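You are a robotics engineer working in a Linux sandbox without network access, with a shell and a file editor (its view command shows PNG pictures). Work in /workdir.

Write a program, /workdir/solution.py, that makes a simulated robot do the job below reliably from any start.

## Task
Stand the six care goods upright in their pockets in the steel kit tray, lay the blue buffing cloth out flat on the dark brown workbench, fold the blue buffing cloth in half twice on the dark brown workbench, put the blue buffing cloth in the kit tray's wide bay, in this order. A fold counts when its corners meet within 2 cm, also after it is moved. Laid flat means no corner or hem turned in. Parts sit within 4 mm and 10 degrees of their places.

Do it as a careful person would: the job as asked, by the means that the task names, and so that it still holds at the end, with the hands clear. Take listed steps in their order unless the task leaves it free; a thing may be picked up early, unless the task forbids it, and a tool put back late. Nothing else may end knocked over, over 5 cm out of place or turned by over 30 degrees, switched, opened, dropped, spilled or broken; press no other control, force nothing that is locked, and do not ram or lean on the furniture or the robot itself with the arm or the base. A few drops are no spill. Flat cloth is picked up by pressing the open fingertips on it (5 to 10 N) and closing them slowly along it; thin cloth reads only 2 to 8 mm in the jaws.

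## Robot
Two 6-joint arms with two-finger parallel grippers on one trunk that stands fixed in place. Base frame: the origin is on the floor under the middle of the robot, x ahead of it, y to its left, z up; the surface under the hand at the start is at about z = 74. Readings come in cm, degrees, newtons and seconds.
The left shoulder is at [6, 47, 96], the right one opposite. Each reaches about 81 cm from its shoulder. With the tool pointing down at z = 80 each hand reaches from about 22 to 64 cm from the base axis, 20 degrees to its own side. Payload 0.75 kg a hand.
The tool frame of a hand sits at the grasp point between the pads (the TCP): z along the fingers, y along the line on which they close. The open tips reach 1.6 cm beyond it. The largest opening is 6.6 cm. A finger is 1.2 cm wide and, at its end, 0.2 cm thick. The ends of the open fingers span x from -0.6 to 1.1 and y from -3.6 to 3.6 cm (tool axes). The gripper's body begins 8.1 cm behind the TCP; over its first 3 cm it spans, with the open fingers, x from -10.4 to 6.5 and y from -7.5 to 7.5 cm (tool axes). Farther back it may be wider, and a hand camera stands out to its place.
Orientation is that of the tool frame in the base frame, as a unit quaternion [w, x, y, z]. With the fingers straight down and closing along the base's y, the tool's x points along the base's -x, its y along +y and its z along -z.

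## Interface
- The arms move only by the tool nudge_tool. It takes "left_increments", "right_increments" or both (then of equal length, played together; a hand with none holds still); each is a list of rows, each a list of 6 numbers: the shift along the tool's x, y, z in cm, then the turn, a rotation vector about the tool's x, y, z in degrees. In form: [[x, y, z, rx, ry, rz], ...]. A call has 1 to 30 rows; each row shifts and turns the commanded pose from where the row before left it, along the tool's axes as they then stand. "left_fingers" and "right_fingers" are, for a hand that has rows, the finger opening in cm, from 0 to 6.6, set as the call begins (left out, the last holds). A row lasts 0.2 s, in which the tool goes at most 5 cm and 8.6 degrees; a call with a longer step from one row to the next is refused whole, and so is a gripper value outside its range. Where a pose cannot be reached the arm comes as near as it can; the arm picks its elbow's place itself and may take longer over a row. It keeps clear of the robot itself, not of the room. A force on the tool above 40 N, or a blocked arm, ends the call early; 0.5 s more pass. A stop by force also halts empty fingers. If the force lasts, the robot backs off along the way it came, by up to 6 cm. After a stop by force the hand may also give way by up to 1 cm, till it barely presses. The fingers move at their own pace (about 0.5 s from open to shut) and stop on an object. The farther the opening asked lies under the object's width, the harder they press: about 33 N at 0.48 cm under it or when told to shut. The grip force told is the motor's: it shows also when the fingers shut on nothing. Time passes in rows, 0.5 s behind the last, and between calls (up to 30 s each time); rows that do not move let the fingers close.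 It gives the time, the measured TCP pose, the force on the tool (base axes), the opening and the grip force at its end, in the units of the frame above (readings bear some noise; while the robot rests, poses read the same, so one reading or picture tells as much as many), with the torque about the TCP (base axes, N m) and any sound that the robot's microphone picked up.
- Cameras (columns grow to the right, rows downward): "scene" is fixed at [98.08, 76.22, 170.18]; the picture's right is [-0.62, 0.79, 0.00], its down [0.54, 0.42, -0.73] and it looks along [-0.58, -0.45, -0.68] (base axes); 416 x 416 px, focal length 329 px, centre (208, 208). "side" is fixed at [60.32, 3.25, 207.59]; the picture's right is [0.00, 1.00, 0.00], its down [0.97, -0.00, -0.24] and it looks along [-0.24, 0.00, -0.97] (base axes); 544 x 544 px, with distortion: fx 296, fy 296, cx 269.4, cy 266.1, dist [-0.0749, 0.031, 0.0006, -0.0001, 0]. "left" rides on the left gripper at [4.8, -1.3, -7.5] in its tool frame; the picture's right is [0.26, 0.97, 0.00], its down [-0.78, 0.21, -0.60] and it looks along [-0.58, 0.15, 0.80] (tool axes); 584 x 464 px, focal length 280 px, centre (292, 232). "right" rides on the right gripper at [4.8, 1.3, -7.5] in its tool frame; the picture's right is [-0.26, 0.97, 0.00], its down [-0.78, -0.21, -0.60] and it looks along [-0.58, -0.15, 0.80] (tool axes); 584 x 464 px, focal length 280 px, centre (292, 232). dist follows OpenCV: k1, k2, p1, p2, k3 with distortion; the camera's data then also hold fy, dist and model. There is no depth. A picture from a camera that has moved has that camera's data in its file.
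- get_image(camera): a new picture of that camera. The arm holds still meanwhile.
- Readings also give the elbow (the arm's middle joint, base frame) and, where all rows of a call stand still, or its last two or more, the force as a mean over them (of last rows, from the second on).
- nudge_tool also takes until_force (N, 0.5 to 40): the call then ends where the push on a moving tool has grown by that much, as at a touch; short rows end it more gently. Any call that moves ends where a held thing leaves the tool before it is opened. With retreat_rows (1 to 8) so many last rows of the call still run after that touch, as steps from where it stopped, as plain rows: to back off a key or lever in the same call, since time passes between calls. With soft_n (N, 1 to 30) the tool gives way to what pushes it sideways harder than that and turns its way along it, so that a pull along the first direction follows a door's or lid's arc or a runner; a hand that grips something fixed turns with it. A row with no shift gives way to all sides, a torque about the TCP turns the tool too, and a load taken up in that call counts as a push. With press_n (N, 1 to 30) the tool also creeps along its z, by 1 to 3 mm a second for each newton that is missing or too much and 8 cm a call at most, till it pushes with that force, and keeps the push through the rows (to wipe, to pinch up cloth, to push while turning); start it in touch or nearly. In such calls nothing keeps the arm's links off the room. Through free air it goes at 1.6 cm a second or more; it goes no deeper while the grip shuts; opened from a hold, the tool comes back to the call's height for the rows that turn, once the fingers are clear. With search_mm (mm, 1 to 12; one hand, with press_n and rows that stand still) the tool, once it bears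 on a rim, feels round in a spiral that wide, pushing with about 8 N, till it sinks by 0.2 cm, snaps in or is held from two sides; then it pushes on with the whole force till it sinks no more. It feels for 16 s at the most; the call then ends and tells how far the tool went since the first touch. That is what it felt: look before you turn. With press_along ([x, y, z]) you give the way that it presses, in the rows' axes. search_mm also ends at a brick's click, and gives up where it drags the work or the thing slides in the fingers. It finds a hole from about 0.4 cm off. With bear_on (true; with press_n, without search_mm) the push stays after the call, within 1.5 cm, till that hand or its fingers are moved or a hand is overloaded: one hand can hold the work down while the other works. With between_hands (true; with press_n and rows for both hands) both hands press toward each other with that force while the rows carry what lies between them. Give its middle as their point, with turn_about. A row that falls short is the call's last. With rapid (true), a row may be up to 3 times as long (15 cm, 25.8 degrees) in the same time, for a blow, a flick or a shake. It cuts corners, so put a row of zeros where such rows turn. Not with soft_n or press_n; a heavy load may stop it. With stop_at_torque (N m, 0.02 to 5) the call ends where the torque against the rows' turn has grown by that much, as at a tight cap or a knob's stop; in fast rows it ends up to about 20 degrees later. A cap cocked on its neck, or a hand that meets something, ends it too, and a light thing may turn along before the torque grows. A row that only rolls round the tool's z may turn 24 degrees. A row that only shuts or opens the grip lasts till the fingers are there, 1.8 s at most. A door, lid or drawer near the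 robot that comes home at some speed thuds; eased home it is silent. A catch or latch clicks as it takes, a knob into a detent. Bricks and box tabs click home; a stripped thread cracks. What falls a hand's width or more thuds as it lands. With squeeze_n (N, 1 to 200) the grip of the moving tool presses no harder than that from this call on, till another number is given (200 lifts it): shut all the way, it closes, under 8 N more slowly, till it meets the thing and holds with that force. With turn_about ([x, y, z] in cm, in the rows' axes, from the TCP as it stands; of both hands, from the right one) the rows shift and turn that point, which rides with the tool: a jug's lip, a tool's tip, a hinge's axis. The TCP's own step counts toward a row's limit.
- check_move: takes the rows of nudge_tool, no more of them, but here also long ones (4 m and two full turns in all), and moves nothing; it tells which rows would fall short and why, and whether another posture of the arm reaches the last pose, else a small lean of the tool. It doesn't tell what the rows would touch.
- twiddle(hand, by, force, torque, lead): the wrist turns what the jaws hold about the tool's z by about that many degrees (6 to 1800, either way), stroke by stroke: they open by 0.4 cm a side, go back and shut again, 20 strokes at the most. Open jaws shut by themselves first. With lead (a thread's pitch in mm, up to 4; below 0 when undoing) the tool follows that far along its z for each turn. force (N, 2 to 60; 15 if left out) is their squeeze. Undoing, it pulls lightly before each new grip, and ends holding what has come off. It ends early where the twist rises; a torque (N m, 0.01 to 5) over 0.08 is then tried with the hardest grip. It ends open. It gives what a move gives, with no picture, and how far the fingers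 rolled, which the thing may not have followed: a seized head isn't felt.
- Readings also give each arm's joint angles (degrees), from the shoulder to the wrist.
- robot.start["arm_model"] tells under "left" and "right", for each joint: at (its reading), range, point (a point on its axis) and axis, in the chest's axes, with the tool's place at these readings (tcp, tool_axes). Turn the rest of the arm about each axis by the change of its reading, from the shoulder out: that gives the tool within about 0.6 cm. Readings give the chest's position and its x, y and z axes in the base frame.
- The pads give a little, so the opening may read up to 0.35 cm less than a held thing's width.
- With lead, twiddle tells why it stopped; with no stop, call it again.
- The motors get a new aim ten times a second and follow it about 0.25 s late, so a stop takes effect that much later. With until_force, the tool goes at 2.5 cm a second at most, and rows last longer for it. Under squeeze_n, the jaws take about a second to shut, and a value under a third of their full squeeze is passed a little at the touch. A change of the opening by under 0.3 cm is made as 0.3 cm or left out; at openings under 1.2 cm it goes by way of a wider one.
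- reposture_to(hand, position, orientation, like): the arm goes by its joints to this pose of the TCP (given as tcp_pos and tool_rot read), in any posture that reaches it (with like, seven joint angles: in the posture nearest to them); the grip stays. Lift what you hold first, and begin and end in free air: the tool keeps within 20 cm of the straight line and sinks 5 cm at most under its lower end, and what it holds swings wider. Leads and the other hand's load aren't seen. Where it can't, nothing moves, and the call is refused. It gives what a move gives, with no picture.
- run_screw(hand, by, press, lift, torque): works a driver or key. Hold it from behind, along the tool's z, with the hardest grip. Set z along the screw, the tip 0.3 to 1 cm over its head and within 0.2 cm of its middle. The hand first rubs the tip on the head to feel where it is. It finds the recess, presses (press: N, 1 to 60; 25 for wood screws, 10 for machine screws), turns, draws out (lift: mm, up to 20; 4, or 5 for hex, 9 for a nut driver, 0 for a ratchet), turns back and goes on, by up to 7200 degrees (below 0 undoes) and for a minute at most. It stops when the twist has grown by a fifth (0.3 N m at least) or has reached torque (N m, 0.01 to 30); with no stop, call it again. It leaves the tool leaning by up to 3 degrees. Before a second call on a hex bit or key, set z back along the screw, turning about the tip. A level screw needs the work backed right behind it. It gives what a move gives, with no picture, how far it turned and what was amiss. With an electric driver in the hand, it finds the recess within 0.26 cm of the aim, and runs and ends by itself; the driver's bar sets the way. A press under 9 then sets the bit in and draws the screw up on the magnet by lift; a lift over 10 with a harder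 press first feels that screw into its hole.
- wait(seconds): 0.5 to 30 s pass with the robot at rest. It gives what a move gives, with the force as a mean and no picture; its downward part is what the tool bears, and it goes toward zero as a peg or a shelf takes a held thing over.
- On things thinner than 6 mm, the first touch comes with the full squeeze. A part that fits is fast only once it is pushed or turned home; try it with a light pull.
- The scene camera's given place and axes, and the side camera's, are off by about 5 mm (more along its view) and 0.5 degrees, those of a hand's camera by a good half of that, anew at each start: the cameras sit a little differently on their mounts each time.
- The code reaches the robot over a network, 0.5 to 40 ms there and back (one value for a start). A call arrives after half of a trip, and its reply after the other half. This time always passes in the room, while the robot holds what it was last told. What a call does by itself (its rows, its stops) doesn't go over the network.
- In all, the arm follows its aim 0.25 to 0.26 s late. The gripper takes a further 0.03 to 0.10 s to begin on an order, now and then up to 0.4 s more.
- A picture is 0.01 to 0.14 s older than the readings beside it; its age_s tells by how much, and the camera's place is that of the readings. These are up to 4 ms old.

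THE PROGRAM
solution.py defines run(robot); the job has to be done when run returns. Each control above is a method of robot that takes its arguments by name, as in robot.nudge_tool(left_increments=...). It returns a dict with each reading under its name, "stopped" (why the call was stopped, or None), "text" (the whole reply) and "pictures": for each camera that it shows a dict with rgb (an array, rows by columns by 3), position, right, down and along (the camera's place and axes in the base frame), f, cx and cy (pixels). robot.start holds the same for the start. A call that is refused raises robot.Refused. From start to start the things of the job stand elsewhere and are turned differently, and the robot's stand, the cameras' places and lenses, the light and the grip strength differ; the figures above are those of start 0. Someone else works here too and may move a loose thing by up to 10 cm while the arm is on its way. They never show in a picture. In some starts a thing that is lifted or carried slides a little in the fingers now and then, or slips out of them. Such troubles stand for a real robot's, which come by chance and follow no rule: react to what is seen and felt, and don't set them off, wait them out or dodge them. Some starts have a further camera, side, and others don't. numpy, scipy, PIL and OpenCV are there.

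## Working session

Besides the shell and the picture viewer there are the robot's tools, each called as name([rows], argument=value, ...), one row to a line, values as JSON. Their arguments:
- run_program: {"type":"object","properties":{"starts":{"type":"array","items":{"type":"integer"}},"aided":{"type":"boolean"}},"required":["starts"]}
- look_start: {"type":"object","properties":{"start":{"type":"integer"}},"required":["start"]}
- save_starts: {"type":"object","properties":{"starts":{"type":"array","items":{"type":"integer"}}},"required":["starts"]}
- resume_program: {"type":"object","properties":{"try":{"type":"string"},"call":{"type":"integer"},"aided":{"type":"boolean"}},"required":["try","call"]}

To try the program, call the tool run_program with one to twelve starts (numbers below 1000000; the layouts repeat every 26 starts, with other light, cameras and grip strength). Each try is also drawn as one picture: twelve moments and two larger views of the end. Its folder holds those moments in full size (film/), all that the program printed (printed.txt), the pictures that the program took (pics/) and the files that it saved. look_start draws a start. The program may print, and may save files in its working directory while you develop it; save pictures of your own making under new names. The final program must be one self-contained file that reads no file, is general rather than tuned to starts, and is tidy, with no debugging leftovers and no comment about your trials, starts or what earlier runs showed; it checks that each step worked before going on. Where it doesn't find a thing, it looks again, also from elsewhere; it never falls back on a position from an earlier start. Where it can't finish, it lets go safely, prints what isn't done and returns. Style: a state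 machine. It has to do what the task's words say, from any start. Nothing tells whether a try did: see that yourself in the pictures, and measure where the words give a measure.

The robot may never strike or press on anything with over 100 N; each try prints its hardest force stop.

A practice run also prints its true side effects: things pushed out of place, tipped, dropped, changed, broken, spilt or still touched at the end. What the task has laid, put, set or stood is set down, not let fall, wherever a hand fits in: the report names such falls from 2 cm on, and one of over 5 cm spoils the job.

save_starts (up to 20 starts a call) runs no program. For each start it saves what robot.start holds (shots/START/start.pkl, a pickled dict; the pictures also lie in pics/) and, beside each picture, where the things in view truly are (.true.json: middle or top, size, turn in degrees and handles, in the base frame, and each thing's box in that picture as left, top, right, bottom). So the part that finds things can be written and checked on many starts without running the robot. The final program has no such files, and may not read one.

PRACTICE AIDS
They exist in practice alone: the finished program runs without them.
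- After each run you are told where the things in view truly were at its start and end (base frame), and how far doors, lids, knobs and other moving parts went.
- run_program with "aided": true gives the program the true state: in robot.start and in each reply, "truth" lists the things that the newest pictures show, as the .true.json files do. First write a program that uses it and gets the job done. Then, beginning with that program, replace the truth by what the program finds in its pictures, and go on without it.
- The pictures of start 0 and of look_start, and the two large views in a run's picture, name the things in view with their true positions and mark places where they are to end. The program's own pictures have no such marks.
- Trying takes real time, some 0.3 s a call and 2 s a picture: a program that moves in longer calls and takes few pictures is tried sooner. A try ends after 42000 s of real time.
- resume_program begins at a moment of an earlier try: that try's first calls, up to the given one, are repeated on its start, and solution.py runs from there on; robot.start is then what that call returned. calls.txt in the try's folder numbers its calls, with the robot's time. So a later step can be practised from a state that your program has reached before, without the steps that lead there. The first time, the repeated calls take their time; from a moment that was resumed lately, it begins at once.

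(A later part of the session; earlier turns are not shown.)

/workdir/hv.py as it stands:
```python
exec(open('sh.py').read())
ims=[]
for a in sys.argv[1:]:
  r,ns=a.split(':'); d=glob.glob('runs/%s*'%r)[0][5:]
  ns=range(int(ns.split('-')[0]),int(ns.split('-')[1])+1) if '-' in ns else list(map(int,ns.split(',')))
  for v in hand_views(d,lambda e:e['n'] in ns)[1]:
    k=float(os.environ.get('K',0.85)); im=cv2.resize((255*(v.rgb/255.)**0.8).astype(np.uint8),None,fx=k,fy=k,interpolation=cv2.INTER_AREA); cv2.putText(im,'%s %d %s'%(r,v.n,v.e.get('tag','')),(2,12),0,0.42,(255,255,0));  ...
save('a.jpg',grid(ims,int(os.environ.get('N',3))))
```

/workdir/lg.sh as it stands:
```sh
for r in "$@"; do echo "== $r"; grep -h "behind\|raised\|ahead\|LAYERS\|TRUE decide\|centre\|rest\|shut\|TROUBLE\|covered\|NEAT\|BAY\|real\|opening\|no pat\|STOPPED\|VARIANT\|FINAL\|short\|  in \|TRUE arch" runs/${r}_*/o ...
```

```bash
cd /workdir; ls; cat opts.txt; wc -l src/*.py; cat exp/misslab.py
```

```text
allsim.sh
an.py
av.py
ba.py
bak
bay.py
be.py
be2.py
bv.py
cl.sh
curl.py
cv.py
cz.py
cz2.py
cz3.py
dg.py
dry.py
ed.py
exp
f1.py
f1s.py
f2s.py
fall.py
fit1.py
fit2.py
fit3.py
fit4.py
fl.py
flats.py
fy.py
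hv.py
lay.py
lg.sh
look.sh
mk.sh
mkstate.py
mkv.py
mont.py
mouth.py
multi.sh
mv.py
o.sh
off.py
ofl.py
opts.txt
out.txt
pdiag.py
pics
plan_test.py
pm.py
pv.py
runs
sc.py
sc2.py
sh.py
shots
show.sh
sidecrop.py
sim.py
sm.sh
solution.py
src
ss.py
st.py
start0
strip.py
sv.py
t.py
t1.py
t2.py
t3.py
t4.py
t5.py
t6.py
t_17.py
t_c.py
t_g.py
t_h.py
t_p.py
t_w.py
tc.py
tl.py
tsheet.py
tv.py
two.py
v
variants.txt
wv.py
z.py
zm.py
zv.py
goods=0,gate=0,again=0,real=1,once=1
   187 src/a_base.py
   188 src/b_cam.py
   373 src/c_arm.py
   297 src/d_tray.py
    36 src/dev.py
    86 src/dev2.py
   150 src/dev3.py
   239 src/e_goods.py
   388 src/f_plan.py
   276 src/g_sheet.py
   514 src/h_hold.py
   347 src/i_lay.py
   482 src/j_job.py
   425 src/k_cloth.py
  3988 total


_tbf=Hands.take_by_faces; MISSED=set()
def tbf(s,sheet,grip,th):
    if grip.arm.side not in MISSED:
        MISSED.add(grip.arm.side); grip=dataclasses.replace(grip,gathered=4.8 if grip.arm.side=='right' else 4.2); th=0.05
    return _tbf(s,sheet,grip,th)
Hands.take_by_faces=tbf
```

resume_program(try="192_start113", call=218, aided=true)

```text
start 113: the program ran to its end; ended at 572 s after 102 calls; force stops 0; side effects: none; picture: runs/203_start113/film.png
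truly, at the start (base frame, cm): steel kit tray middle [37.7, 30.6, 75.4], turned -90.0 degrees; polish bottle middle [58.1, 51.8, 78.4], turned -51.0 degrees; wax jar middle [66.2, 19.2, 76.0], turned 170.0 degrees; buffing bar middle [59.6, 37.8, 77.1], turned -96.0 degrees; buffing bar middle [75.8, 47.4, 77.1], turned 123.0 degrees; scouring block middle [58.9, 43.6, 76.3], turned 135.0 degrees; hand brush middle [54.4, 17.9, 76.5], turned -58.0 degrees; blue buffing cloth middle [44.3, -0.5, 76.3], its own corners [[46.8, -5.8, 74.1], [55.5, -4.8, 74.1], [48.4, -5.8, 78.7], [31.8, 4.2, 74.1]], 21% lying open; dark brown workbench top [60.0, -20.5, 74.0], turned -90.0 degrees; kit tray's wide bay top [37.6, 27.1, 74.4], turned -90.0 degrees
truly, at the end (base frame, cm): steel kit tray middle [37.7, 30.6, 75.4], turned -90.0 degrees; polish bottle middle [58.1, 51.8, 78.4], turned -51.0 degrees; wax jar middle [66.2, 19.2, 76.0], turned 170.0 degrees; buffing bar middle [59.6, 37.8, 77.1], turned -96.0 degrees; buffing bar middle [75.8, 47.4, 77.1], turned 123.0 degrees; scouring block middle [58.9, 43.6, 76.3], turned 135.0 degrees; hand brush middle [54.4, 17.9, 76.5], turned -58.0 degrees; blue buffing cloth middle [37.4, 25.4, 74.8], its own corners [[46.8, 19.2, 74.6], [46.8, 19.0, 74.8], [47.6, 18.8, 75.1], [47.0, 19.0, 75.2]], 26% lying open; dark brown workbench top [60.0, -20.5, 74.0], turned -90.0 degrees; kit tray's wide bay top [37.6, 27.1, 74.4], turned -90.0 degrees
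```

```bash
cd /workdir; ./lg.sh 203 | cut -c1-220 | tail -80
```

```text
== 203
[218] VARIANT x=0
[220] LAYERS before est [-0.1  0.2] 0.2  | true [0, 1] end [-0.5 -0.3] side [0.9 0.6] z [0.2 0.5] max 0.5 top 75.4
[226] LAYERS before est [0.1 0.2] 0.2  | true [0, 1] end [-0.5 -0.3] side [0.8 0.5] z [0.2 0.4] max 0.4 top 75.4
[228] LAYERS before est [0.4 0.2] 0.5  | true [2, 3] end [0.6 0.7] side [0.4 0.9] z [0.2 0.1] max 0.5 top 75.4
[234] LAYERS before est [0.3 0.2] 0.4  | true [2, 3] end [0.6 0.6] side [0.4 1. ] z [0.2 0.1] max 0.6 top 75.4
[245]   in [1.68 0.65]
[246]   shut 0.24
[248]   behind 0.01 shown 0.44
[248] TRUE raised 0.23 in [39.7 39.4  3.   2.5] side [7.  7.3 7.5 6.5] z [0.2 0.4 5.5 4.9] top 80.7 max 37.6
[250]   ahead 4.8 999999999999999989880000000000000000000000000 1.0
[250]   rest 0.06608331208332618
[250] TRUE short in [39.7 39.5 37.7 37. ] side [7.  7.3 7.2 6.7] z [0.2 0.4 3.4 3.5] top 79.5 max 4.3
[256] LAYERS laid   est [0.9 0.4] 1.0  | true [0, 1, 2, 3] end [ 0.7  0.7 -0.2  0.3] side [0.9 0.7 0.4 0.9] z [0.2 0.4 0.6 0.7] max 1.1 top 75.8
[270] LAYERS patted est [0.7 0.2] 0.7  | true [0, 1, 2, 3] end [0.8 0.9 0.  0.6] side [0.8 0.6 0.2 0.5] z [0.1 0.4 0.7 0.8] max 1.2 top 75.8
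[270] FOLD2 covered [0.1  0.96] gaps [0.7  0.16]
[274] TRUE decide open 0.27 top 75.8  gaps [0.4 0.5 0.7 0.8 1.  1.2] level 1.0
[291]   in [2.4  0.94]
[292]   shut 0.38
[294]   behind 0.00 shown 0.50
[294] TRUE raised 0.36 in [2.8 2.8 2.2 2.8] side [4.8 5.  5.5 5.3] z [5.4 5.6 6.5 6.2] top 81.2 max 1.4
[296]   opening 0.36
[303] TRUE FINAL x [7.2 7.4 7.6 7.4] y [ 9.2  9.3 10.1  9.5] z [0.2 0.5 0.7 0.9] top 76.2 max 1.1
[303] BAY beyond [-0.45 -1.54]
[305] LAYERS laid   est [1.  0.3] 1.0  | true [0, 1, 2, 3] end [0.9 0.8 0.1 0.6] side [ 0.4  0.2 -0.   0.2] z [0.6 0.9 1.1 1.3] max 1.1 top 76.2
[320] LAYERS patted est [0.9 0.3] 0.9  | true [0, 1, 2, 3] end [0.9 0.9 0.1 0.7] side [ 0.4  0.2 -0.1  0.1] z [0.6 0.8 1.1 1.2] max 1.0 top 76.2
[320] NEAT True
[320] real 1058.668423652649
```

```bash
cd /workdir; cat src/k_cloth.py
```

```text
CLOTH_STEPS = ["lay the cloth out flat", "fold it in half", "fold it in half again", "put it in the wide bay"]
LAYINGS = 120


class ClothJob(Machine):
    """Goes through the cloth's steps, looking at it after each. `done` counts those that hold; a spoilt one sets it back."""

    def __init__(self, job):
        super().__init__()
        self.job, self.body, self.world = job, job.body, job.world
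        self.left, self.right = self.arms = job.body.arms
        self.hands = Hands(job.body, job.calibration)
        self.lookouts, self.sheet, self.done, self.holds, self.last_held = [], None, 0, [None], None
        self.expected = CLOTH_POINTS[::8, ::8][self.world.to_cloth[::8, ::8] < 2]
        self.open_side = self.open_end = np.zeros(3)
        self.white = self.covered = None

    def tries(self, step):
        """Count a try at a step. Returns how many there have been since the cloth was last laid out."""
        self.attempts[step, self.attempts["laying"]] += 1
        return self.attempts[step, self.attempts["laying"]]

    # looking

    def find_lookouts(self):
        """Joints at which either hand looks down on the bench from high above, each with the view that it would have."""
        for arm in self.arms:
            for x, y, yaw, lean in itertools.product(range(26, 60, 8), range(-25, 66, 10), (0, -90), (0, 18)):
                q = arm.joints_for(Pose((x, y * arm.sign, 106), pointing_down(yaw * arm.sign, lean)), np.zeros(6))
                if q is not None:
                    self.lookouts.append((arm, q, self.hands.outlook(arm, q)))

    def survey(self, wanted):
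        """Look from above until the wanted points and the cloth's whole outline are charted. Returns the views."""
        sheet, views = Sheet(self.world), []
        for _ in range(12):
            groups = [wanted] if sheet.outline is None else [wanted, sheet.outline[::8], sheet.unseen()[::4]]
            points = np.vstack(groups)
            lacking = lambda shown: over(1, shown / 0.013)
            before = lacking(on_chart(sheet.sharpness, points))
            gains = [over(before, lacking(sharpness(view, points))).sum() * (1 - norm(arm.tool.p - view.pose.p) / 200)
                     for arm, _, view in self.lookouts]
            if max(gains) < (0.5 if len(sheet.unseen()) else 2 + 0.02 * len(wanted)):
                break
            arm, q, _ = self.lookouts[int(np.argmax(gains))]
            self.body.park(self.body.other(arm))
            self.body.rise(arm)
            self.body.travel(arm, q, fingers=OPEN)
            views.append(self.body.look(arm))
            sheet.add(views[-1])
        self.sheet = sheet
        return views

    def chart_bench(self):
        """Find the cloth, and where the bench has room for it."""
        if not self.lookouts:
            self.find_lookouts()
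        self.job.locate_tray()
        wanted = box_points(np.arange(20, 74, 2.5), np.arange(-58, max(self.world.tray.p[1], 20) + 15 * self.attempts["search"], 2.5), (BENCH,))
        views = self.survey(wanted)
        if self.sheet.outline is None:
            if not self.attempt("search", 3):
                return None
            return self.chart_bench
        self.world.chart_rim(views)
        self.world.chart_room(views, self.sheet.mask > 0)
        return self.decide

    def inspect(self):
        self.survey(self.expected)
        return self.chart_bench if self.sheet.outline is None else self.decide

    def close_up(self, view, height):
        """The cloth as a single view shows it."""
        sheet = Sheet(self.world, [view], height, self.sheet.on_steel)
        if sheet.outline is None:
            raise Trouble("the cloth does not lie where it was seen")
        return sheet

    def lies_as(self, size, limits, corner=None):
        """Whether the cloth fills a rectangle of that size, within limits on how it strays."""
        strays = self.sheet.strays(size, corner or self.sheet.corner)
        P('  shape', self.sheet.rectangle()[1], np.round(strays, 2))
        return (strays < limits).all()

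    def decide(self):
        """Go on from the last step whose result the bench shows."""
        self.expected = CLOTH_POINTS[::8, ::8][self.sheet.depth[::8, ::8] > -1]
        CLOTH('decide')
        SHOW(self)
        if self.done == 2 and self.lies_as(vec(WIDTH / 2, LENGTH), (1.5, 1.5, 2.8)) and self.creased_evenly():
            return self.fold_again
        if self.done == 3 and self.lies_as(vec(WIDTH / 2, LENGTH / 2), (1.8, 2.0, 2.5)):
            return self.stow
        self.done = 0
        if self.lies_as(vec(WIDTH, LENGTH), (1.4, 2.8, 1.3), self.sheet.hems_meet):
            return self.groom
        return self.pull if self.open_end.any() else self.lay_again()

    def creased_evenly(self):
        """Whether the strip's crease lies on the cloth's middle line at both ends, so that its layers are equally wide."""
        frame = self.sheet.rectangle()[0]
        far = np.sign(frame.R[:, 0] @ self.open_side)
        return all([self.sheet.creased_on_line(self.sheet.corner(-far, left)[0], far * frame.R[:, 0], -left * frame.R[:, 1]) for left in (-1, 1)])

    def expect(self, lay, depth, length):
        self.expected = lay.frame.apply(box_points(*[np.arange(-size / 2, size / 2, 2.0) for size in (depth, length)], (0,)))

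    def make_room(self, state):
        """The hands cannot go on where the cloth lies: begin again with `state`, and shun that place."""
        P('TROUBLE cramped', self.sheet.rectangle()[0].p)
        self.world.cramped.append(self.sheet.rectangle()[0].p)
        self.done = 0
        return state

    # laying it flat

    def take(self, carry, marks, guide=None):
        """Pinch the cloth with each hand in turn, after it has sighted it round a mark. Returns the carry as it is held."""
        hands, pinches = self.hands, {}
        order = sorted(zip(carry.pinches, marks), key=lambda pair: norm(pair[0].arm.tool.p - pair[0].point))
        self.body.park(self.body.other(order[0][0].arm))
        for pinch, mark in order:
            inward = (carry.middle if carry.behind is None else carry.behind) - pinch.point
            shift = hands.sight_line(self.sheet, pinch, mark, guide) if guide else hands.sight(self.sheet, pinch, mark)
            pinches[pinch.arm] = hands.pinch(pinch.shifted(shift), inward, guide)
        return Carry([pinches[arm] for arm in carry.arms], carry.behind)

    def spread(self):
        """Take the cloth by a long hem if one shows, else by its far ends, and lay it out.

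        The same hold would leave the same flaws, so it changes from round to round."""
        if not self.attempt("laying", LAYINGS):
            return None
        world, sheet = self.world, self.sheet
        share, last = sheet.area / (LENGTH * WIDTH), self.holds[-1]
        doubtful = 6.5 if share > 0.62 else {"ends": 6.5, "hem": 3}.get(last, 5) if share > 0.36 else 0
        doubtful *= self.holds[-5:] != ["hem"] * 5
        hems = [entry for entry in long_hems(sheet, None if last in ("corner", "ends") else self.last_held)
                if entry[0] < doubtful + 4 * (share > 0.85)][:3]
        P('SPREAD area %.2f' % share, [(round(d, 1), a[:2].round(), b[:2].round()) for d, a, b in hems[:3]])
        drawn_out = last == "corner" or last != "ends" and norm(np.subtract(*far_ends(sheet))) > 42
        if not hems and not drawn_out:
            return self.pull
        plans = (plan_spreading(world, self.arms, sheet, ends, True, turned) for turned in (False, True) for _, *ends in hems)
        plan = next(filter(None, plans), None)
        hold = "ends" if plan is None else "over" if plan.turned else "again" if share > 0.8 else "hem"
        if hems and plan is None:
            self.make_room(None)
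        plan = plan or plan_spreading(world, self.arms, sheet, far_ends(sheet), False)
        return self.make_room(self.pull) if plan is None else self.lay_out(plan, hold)

    def turn_over(self):
        """Lay the cloth with its other face up. What curls downward tucks under at each landing; turned up, it opens."""
        if not self.attempt("laying", LAYINGS):
            return None
        plans = (plan_spreading(self.world, self.arms, self.sheet, ends, True, True) for doubt, *ends in long_hems(self.sheet, None)[:3] if doubt < 9)
        plan = next(filter(None, plans), None)
        return self.spread if plan is None else self.lay_out(plan, "over")

    def lay_out(self, plan, hold):
        """Take the cloth in both hands, stretch it and lay it down trailing."""
        hands, lay = self.hands, plan.lay
        P(' plan', plan.ends[0][:2], plan.ends[1][:2], [(p.point[:2], round(p.yaw), p.lean) for p in plan.carry.pinches], 'lay', lay.frame.p[:2], round(heading(lay.frame.R[:, 0])), lay.way, 'hang', lay.hang, 'cost %.1f' % lay.cost, hold)
        carry = self.take(plan.carry, plan.ends)
        self.open_side = np.zeros(3)
        self.expect(lay, lay.hang + 2, plan.most + 3)
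        hands.carry(carry, lay.lifting(carry, plan.least))
        span = hands.stretch(carry, 1.2 if plan.most - plan.least < 10 else 2.2, plan.most)
        self.holds.append(hold)
        self.last_held = lay.frame.apply((lay.end, 0, 0))
        *lowering, landing = lay.lowering(carry, span)
        if hold == "over":
            hands.carry(carry, lowering + [landing + vec(0, 0, 0.8, 0, 0)], 2.0)
        else:
            hands.carry(carry, lowering, 2.0)
            hands.iron(lay.ironing(carry, span))
        hands.let_go(carry, 4.5)
        return self.inspect

    def pull(self):
        """Take the cloth by a corner, to draw it out."""
        if not self.attempt("laying", LAYINGS):
            return None
        sheet = self.sheet
        middle = sheet.outline.mean(0)
        places = sorted(sheet.true_corners(), key=lambda place: (middle - place) @ (self.open_side + self.open_end))
        self.open_side = self.open_end = np.zeros(3)
        found = Drawing(self.world, self.arms).hold_for(sheet, places + far_ends(sheet) + [middle])
        if found is None:
            raise Trouble("neither hand reaches the cloth")
        place, carry = found
        P('PULL', place[:2], carry.arms[0].side, round(carry.pinches[0].yaw))
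        return self.draw_out(self.take(carry, [place]))

    def draw_out(self, carry):
        """Lay the cloth that hangs from one hand out long on the open bench."""
        hands, lay = self.hands, Drawing(self.world, self.arms).lay_for(carry)
        if lay is None:
            raise Trouble("there is no room to draw the cloth out")
        self.expect(lay, 48, 24)
        hands.carry(carry, high_lifting(carry, lay))
        self.holds.append("corner")
        hands.carry(carry, lay.lowering(carry, 0)[:-1], 2.0)
        hands.iron(lay.ironing(carry, 0))
        hands.let_go(carry, 4.5)
        return self.inspect

    def groom(self):
        """Look closely at each corner, to see that none is turned in. Those with one white hem curl most readily, and get a pat."""
        sheet, hands = self.sheet, self.hands
        frame = sheet.rectangle()[0]
        for arm, far in itertools.product(sorted(self.arms, key=lambda arm: norm(arm.tool.p - frame.p)), (1, -1)):
            corner, ways = sheet.hems_meet(far, arm.sign)[0], -(frame.R[:, :2] * (far, arm.sign)).T
            view, shift = hands.glance(sheet, arm, corner, ways[0], -ways[1])
            corner, missing = self.close_up(view, 0.15).turned_in(corner + shift, ways)
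            P('  corner', arm.side, far, 'missing %.2f' % missing); LOG[-1].update(tag='set', at=corner + 3 * unit(ways.sum(0)), note='%.1f' % missing)
            if missing < 2.4 and (missing > 0.9 or sheet.white_hems(far, arm.sign).sum() == 1):
                hands.pat(self.world, arm, corner, unit(ways.sum(0)), 2.9)
                if missing > 0.9:
                    missing = self.close_up(hands.look_from(arm, view.q), 0.15).turned_in(corner, ways)[1]
                    P('  corner', arm.side, far, 'patted %.2f' % missing); LOG[-1].update(tag='set', at=corner + 3 * unit(ways.sum(0)), note='%.1f' % missing)
            if missing > 1.2:
                return self.lay_again()
        CLOTH('groomed')
        self.done, self.holds = 1, [None]
        return self.fold_once

    def lay_again(self):
        """A flaw that outlasts layings is tucked under, and opens only with the cloth turned over; failing that, begin afresh."""
        share = self.sheet.area / (LENGTH * WIDTH)
        in_a_row = lambda *kinds: len(list(itertools.takewhile(kinds.__contains__, reversed(self.holds))))
        if in_a_row("hem", "again", "over") >= 9:
            return self.pull
        return self.turn_over if share > 0.8 and in_a_row("again") >= (1 if share > 0.93 else 3) else self.spread

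    # folding it and putting it away

    def fold_once(self):
        """Lift the cloth by the middles of its short hems, so that its halves hang together, and lay it down as a strip.

        The half that ends beneath also makes the crease's loop, so it gets a little more of the width."""
        plan = self.tries("first fold") <= 3 and plan_first_fold(self.world, self.arms, self.sheet)
        if not plan:
            return self.make_room(self.spread)
        middles, carry, lay = plan
        P('FOLD1', [(p.point[:2], round(p.yaw), p.lean) for p in carry.pinches], 'lay', lay.frame.p[:2], round(heading(lay.frame.R[:, 0])), lay.way, 'cost %.1f' % lay.cost)
        carry = self.take(carry, middles, functools.partial(self.sheet.to_middle, -0.22 * lay.way))
        self.expect(lay, WIDTH / 2 + 3, LENGTH + 3)
        self.hands.carry(carry, lay.lifting(carry, carry.station[4]))
        span = self.hands.stretch(carry, 1.2, carry.station[4] + 2.5)
        self.hands.carry(carry, lay.lowering(carry, span), 2.0)
        self.hands.let_go(carry, 3.0)
        self.done, self.white = 2, self.sheet.white_hems(-lay.way, 1)
        self.last_held = lay.frame.apply((lay.end, 0, 0))
        self.open_side = -lay.way * lay.frame.R[:, 0]
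        return self.inspect

    def fold_again(self):
        """Take the strip's right end by its faces and turn it over onto the left end, looking at the corners there before and after."""
        sheet, hands, arm = self.sheet, self.hands, self.right
        frame = sheet.rectangle()[0]
        far = np.sign(frame.R[:, 0] @ self.open_side)
        side, corners = far * frame.R[:, 0], [sheet.corner(far, left)[0] for left in (-1, 1)]
        grip = self.tries("second fold") <= 3 and plan_second_fold(self.world, arm, corners, side)
        if not grip:
            return self.make_room(self.spread)
        ends = []
        for corner, left in zip(corners[::-1], (1, -1)):
            ways = np.array([-left * grip.inward, -side])
            view, shift = hands.glance(sheet, arm, corner, ways[0], side)
            layers = self.neaten(arm, view, corner + shift, ways, self.white ^ (left < 0, False), 0.35, smooth=False)
            if not layers.meet_within(1.8):
                self.done = 0
                return self.spread
            ends.append((layers, corner + shift, ways, view.q))
        (lower, corner, ways, joints), (turned, *_) = ends
        grip = hands.take_by_faces(sheet, grip, 0.175)
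        self.done, self.open_end, self.white = 0, grip.inward, ~self.white
        self.turn_end_over(grip, corner)
        self.expected = self.expected[(self.expected - frame.p) @ grip.inward > -2]
        upper = self.neaten(arm, hands.look_from(arm, joints), lower.outer, ways, self.white, 0.6)
        self.covered = np.maximum(over(ways @ (lower.top - upper.top), (0.3, 0.0)), over(turned.gaps, (1.0, 0.3)))
        P('FOLD2 covered', self.covered, 'gaps', upper.gaps)
        if upper.meet_within(2.5, self.covered) and norm(self.covered) < 1.8:
            self.done = 3
        return self.inspect

    def turn_end_over(self, grip, corner):
        """Lay the strip's held end on the corner at its other end. That slides a little meanwhile, so look for it before landing."""
        arm, along = grip.arm, unit(corner - grip.corner)
        self.body.move(arm, folding_over(grip, corner)[0][:-2], 2.0, free=False)
        tip = arm.tool.apply(FINGERTIP)
        ahead = hem_ahead(self.body.look(arm), tip, along)
        LOG[-1].update(tag='fly short', target=(corner, -along, grip.side)); P('  rest', ahead and ahead + (tip - corner) @ along); CLOTH('short', grip, False)
        if ahead:
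            corner = corner + (ahead + (tip - corner) @ along) * along
        laying, leaving = folding_over(grip, corner)
        self.hands.lay_down(arm, laying[-2:], leaving)

    def neaten(self, arm, view, corner, ways, white, height, smooth=True):
        """Pat down the open corner that a view shows lying so high, after smoothing the hem where it was held. Returns its layers then."""
        layers = self.close_up(view, height).layers(corner, ways, white)
        LOG[-1].update(tag='after' if smooth else 'before', white=white, ways=ways, at=corner, height=height); LAYERS('laid' if smooth else 'before', layers, ways)
        if norm(layers.gaps) > 3.5:
            return layers
        pinches = (Pinch(self.world, arm, layers.top + (1.5, 5.5) @ ways, heading(ways[0]) + facing) for facing in (0, 180))
        pinch = smooth and next((pinch for pinch in pinches if pinch.joints is not None), None)
        if pinch:
            self.hands.smooth(pinch, 3.8)
        self.hands.pat(self.world, arm, layers.top + (height - 0.2) * UP, unit(ways.sum(0)), 4.5 if layers.flap else 2.9)
        layers = self.close_up(self.hands.look_from(arm, view.q), height).layers(corner, ways, white)
        LOG[-1].update(tag='after' if smooth else 'before', white=white, ways=ways, at=corner, height=height); LAYERS('patted' if smooth else 'before', layers, ways)
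        return layers

    def open_corner(self):
        """The folded cloth's open corner, the direction from its open end inward, and that toward its open side."""
        frame = self.sheet.rectangle()[0]
        far, left = np.sign(frame.R[:, 0] @ self.open_side), np.sign(frame.R[:, 1] @ self.open_end)
        return self.sheet.corner(far, left)[0], -left * frame.R[:, 1], far * frame.R[:, 0]

    def stow(self):
        """Take the folded cloth by its faces near its open corner and lay it in the bay. The grip changes from try to try."""
        body, hands, arm = self.body, self.hands, self.left
        tries = self.tries("stow")
        if tries > 6:
            return self.make_room(self.pull)
        self.job.locate_tray()
        (corner, inward, side), (inset, deeper) = self.open_corner(), ((5.1, 0.3), (5.5, 0.0), (5.9, 0.6))[tries % 3]
        found = tries != 4 and plan_stowing_cloth(self.world, self.arms, corner + deeper * inward, inward, side, inset)
        if not found:
            return self.drag
        grip, plan = found
        P('STOW', grip.corner[:2], grip.facing, grip.askew, grip.stroker.side, grip.stroke.lean, 'chi', np.cross(grip.side, grip.inward)[2])
        grip = hands.take_by_faces(self.sheet, grip, 0.355)
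        self.done = 0
        body.move(arm, plan.carrying, 2.5, free=False)
        body.wait(1.0)
        P('  opening', arm.opening)
        if arm.opening < 0.325:
            raise Trouble("a layer has left the fingers")
        hands.lay_down(arm, plan.laying, plan.leaving)
        self.open_side, self.open_end = (about_z(plan.spin) @ way for way in (self.open_side, self.open_end))
        return self.check_bay

    def drag(self):
        """Slide the folded cloth over the bench to where the hands have room to take it."""
        pinches = plan_dragging(self.world, self.arms, *self.open_corner())
        if pinches is None:
            return self.make_room(self.pull)
        first, last = pinches[0], pinches[-1]
        P('DRAG', first.arm.side, first.point[:2], last.point[:2], round(last.yaw - first.yaw))
        self.body.park(self.body.other(first.arm))
        self.hands.set_down_on(first, OPEN)
        self.hands.stroke(pinches, 4)
        spin = about_z(last.yaw - first.yaw)
        self.open_side, self.open_end = spin @ self.open_side, spin @ self.open_end
        self.expected = last.point + (self.expected - first.point) @ spin.T
        return self.inspect

    def check_bay(self):
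        """The job is done if the cloth lies within the bay with its corners together."""
        self.job.locate_tray()
        tray = self.world.tray
        points = tray.apply(box_points(BAY + np.linspace(-10, 10, 7), np.linspace(-12, 12, 7), (FLOOR,)))
        self.expected = points
        self.sheet = Sheet(self.world, [self.hands.look_from(self.left, self.hands.overlook(self.left, points, 87))], 1.2, True)
        LOG[-1]['tag'] = 'bay'
        CLOTH('FINAL')
        if self.sheet.outline is None:
            return self.inspect
        beyond = np.abs(tray.local(self.sheet.outline)[:, :2] - (BAY, 0)) - (BAY - STRIP_EDGE, TRAY_HALF[1])
        P('BAY beyond', beyond.max(0))
        if beyond.max() < 0.8 and self.lies_as(vec(WIDTH / 2, LENGTH / 2), (2.0, 2.0, 2.5)):
            corner, inward, side = self.open_corner()
            view = self.hands.look_from(self.left, self.hands.over_corner(self.left, corner + UP, inward, side, 86))
            layers = self.neaten(self.left, view, corner, np.array([inward, -side]), self.white, 1.0)
            P('NEAT', layers.meet_within(1.75 + 0.35 * self.attempts["laying"] / LAYINGS, self.covered))
            if layers.meet_within(1.75 + 0.35 * self.attempts["laying"] / LAYINGS, self.covered) and not OPT.get('again'):
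                self.done = 4
                return None
        return self.inspect

    # when a step fails

    def recover(self, state):
        if self.attempt("trouble", 100):
            return self.back_off
        return None if state == self.hands.put_back else self.hands.put_back

    def back_off(self):
        """Lay down what the hands still hold, and look again."""
        body, hands = self.body, self.hands
        holders = [arm for arm in self.arms if hands.holding(arm)]
        pinch = hands.pinches.pop(holders[0], None) if len(holders) == 1 else None
        if pinch and pinch.arm.tool.p[2] > BENCH + 12:
            free = body.other(pinch.arm)
            with contextlib.suppress(Slip):
                body.set_fingers([free], OPEN)
            body.park(free)
            carry = Carry([pinch], pinch.point - vec(0, 20 * pinch.arm.sign, 0))
            carry.station[2] = BENCH + 38
            return self.draw_out(carry)
        hands.put_back()
        return self.inspect

    def undone(self):
        return CLOTH_STEPS[self.done:]


def run(robot):
    goods = Job(robot)
    goods.run(goods.wake)
    cloth_undone = CLOTH_STEPS
    if goods.calibrated(goods.right) and all(thing.pocket is not None for thing in goods.world.things):
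        goods.run(goods.make_way)
        cloth = ClothJob(goods)
        cloth.run(cloth.chart_bench)
        cloth_undone = cloth.undone()
        goods.run(goods.tidy_up)
    goods.run(goods.withdraw)
    undone = goods.undone() + cloth_undone
    print("Not done: %s." % "; ".join(undone) if undone else "The job is done.")
```

```bash
cd /workdir; sed -n '/^class FaceGrip/,/^class Hands/p' src/h_hold.py; sed -n '/def take_by_faces/,/def lay_down/p' src/h_hold.py; python3 hv.py 203_start113:247,248,293,294
```

```text
class FaceGrip:
    """How a hand takes all the layers of a folded cloth near an open corner, `inset` from its `side` and `depth` inside its hem.

    A stroke raises the end into an arch. The hand then lies over, slides its lower finger in under the arch and shuts.
    It is `raised` through stations: how far inside the hem, how high, and how far lying over."""

    world: World
    arm: Arm
    stroker: Arm
    corner: np.ndarray
    inward: np.ndarray
    side: np.ndarray
    inset: float
    depth: float
    gathered: float
    raised: tuple
    facing: float
    askew: float

    ROLL, GAPE = 60.0, 6.0

    def __post_init__(self):
        self.hem = self.corner - self.inset * self.side
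        self.way = about_z(self.askew * np.cross(self.side, self.inward)[2]) @ self.inward
        self.level, self.axis = pointing_down(heading(self.way) + self.facing), np.cross(self.way, UP)

    def stroke(self):
        deep = (1.4 + OPEN / 2 * abs(self.way @ self.side)) / (self.way @ self.inward)
        return Pinch(self.world, self.stroker, self.hem + deep * self.way, heading(self.way) + 180 * (self.stroker is not self.arm), 20.0)

    def shifted(self, shift):
        return dataclasses.replace(self, corner=self.corner + shift)

    def pose(self, point, roll, spin=0.0):
        """The tool with its tips at a point, lying over by `roll` and turned about the vertical by `spin`."""
        return reaching(self.arm, point, about_z(spin) @ turn(roll * self.axis) @ self.level)

    def lower_tip(self, depth, height):
        """The open tool lying over with its lower fingertip so far inside the hem and above the bench."""
        R = turn(self.ROLL * self.axis) @ self.level
        return Pose(self.hem + depth * self.way + height * UP - R @ (FINGERTIP - vec(0, np.sign(R[2, 1]) * self.GAPE / 2, 0)), R)

    def tip_of(self, tool):
        """How far inside the hem and above the bench the open tool's lower fingertip is."""
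        tip = tool.apply(FINGERTIP - vec(0, np.sign(tool.R[2, 1]) * self.GAPE / 2, 0)) - self.hem
        return vec(tip @ self.way, tip[2])

    def lying_over(self):
        return [self.pose(self.hem - 3 * self.way + 5 * UP, 0.5 * self.ROLL), self.lower_tip(-2.2, 1.5), self.lower_tip(-1.6, 0.5)]

    def shut(self):
        return tips_at(self.hem + self.depth * self.way + 1.1 * UP, turn(48 * self.axis) @ self.level)

    def raising(self):
        return [self.pose(self.hem + inside * self.inward + height * UP, roll) for inside, height, roll in self.raised]

    def left_behind(self, view):
        """Whether a view shows a layer still lying where the raised end lay."""
        steps = box_points(np.arange(0.4, 2.9, 0.3), np.arange(-1, self.inset - 1, 0.4), (0,))[:, :2]
        points = self.hem + 0.2 * UP + steps @ np.array([self.inward, self.side])
        cloth = on_chart(cloth_chart(view, CLOTH_POINTS), points)[view.shows(view.project(points))]
        P('  behind %.2f shown %.2f' % (cloth.sum() / max(len(cloth), 1), len(cloth) / len(points))); LOG[-1].update(tag='raised', zone=points)
        return cloth.sum() > 0.3 * len(cloth) + 3

    def joints_when_in(self):
        """The joints with the finger under the arch, or None if the hand does not reach or fit on the way there."""
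        if not np.isfinite(self.stroke.cost):
            WHY['stroke ' + self.arm.side] += 1
            return None
        poses = [*self.lying_over(), self.lower_tip(-1.1, -0.1), self.lower_tip(self.depth, 0.5)]
        joints = self.arm.joints_for(poses[0], np.zeros(6))
        return None if joints is None else passage(self.world, {self.arm: joints}, [[pose] for pose in poses], 1.0)


class Hands:
    def take_by_faces(self, sheet, grip, thickness):
        """Take a folded cloth's end, each hand after a look of its own, or else leave it smooth. Returns the grip as it then is."""
        body, arm, stroker = self.body, grip.arm, grip.stroker
        own = None if stroker is arm else self.glance(sheet, arm, grip.corner, grip.inward, grip.side)[1]
        body.park(body.other(stroker))
        stroked = grip.shifted(self.sight(sheet, grip.stroke, grip.corner))
        self.arch(stroked)
        grip = stroked if own is None else grip.shifted(own)
        try:
            if own is not None:
                body.park(stroker)
                body.travel(arm, arm.joints_for(grip.lying_over()[0].shifted(5 * UP), np.zeros(6)), 86)
            self.shut_on(grip, thickness)
        except Trouble:
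            if arm.tool.p[2] < BENCH + 6:
                body.move(arm, [grip.lower_tip(-2.2, 1.4), grip.lying_over()[0]], 1.0, grip.GAPE, free=False)
            body.park(body.other(stroker))
            self.smooth(stroked.stroke, 2.5)
            raise
        return grip

    def set_down_on(self, pinch, opening):
        """Come over a pinch and bear lightly on the cloth there with the open fingertips."""
        self.body.rise(pinch.arm, 82)
        above = (pinch.arm.joints_for(pinch.tool.shifted(height * UP), pinch.joints) for height in (10, 7, 5, 4))
        self.body.travel(pinch.arm, next((q for q in above if q is not None), None), 84, opening)
        self.press(pinch, opening, 4.5)

    def lay_down(self, arm, laying, leaving):
```

```bash
cd /workdir; nproc; for d in runs/202_* runs/201_* runs/200_* runs/19[6-9]_*; do echo $d $(grep -c . $d/calls.txt) $(grep -h ' real ' $d/out.txt | tail -1) $(grep -c -E 'SPREAD|PULL' $d/out.txt); done; sed -n '/^class Machine/,/^class Job/p' src/j_job.py
```

```text
2
runs/202_start43 1257 [1257 1988s] real 4549.135872125626 17
runs/202_start71 1357 [1357 2202s] real 5061.702502012253 19
runs/202_start73 715 [715 1106s] real 2124.905505180359 5
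runs/202_start75 1006 [1006 1631s] real 3941.2913646698 17
runs/201_start113 307 [307 553s] real 897.1550550460815 0
runs/200_start113 241 [241 434s] real 80.93077850341797 0
runs/196_start113 243 [243 436s] real 75.87321472167969 0
runs/197_start113 242 [242 434s] real 70.84680223464966 0
runs/198_start113 242 [242 435s] real 81.6640191078186 0
runs/199_start113 242 [242 435s] real 77.37941980361938 0
class Machine:
    """A state machine. Each state is a method that returns the next one; after trouble, `recover` names it."""

    def __init__(self):
        self.attempts = collections.Counter()

    def run(self, state):
        while state:
            try:
                state = state()
            except Exception as trouble:
                print("Trouble in step '%s': %s" % (state.__name__, trouble))
                state = self.recover(state)

    def attempt(self, what, limit):
        """Count a try at something; false once it has been tried too often."""
        self.attempts[what] += 1
        return self.attempts[what] <= limit


class Job(Machine):
```

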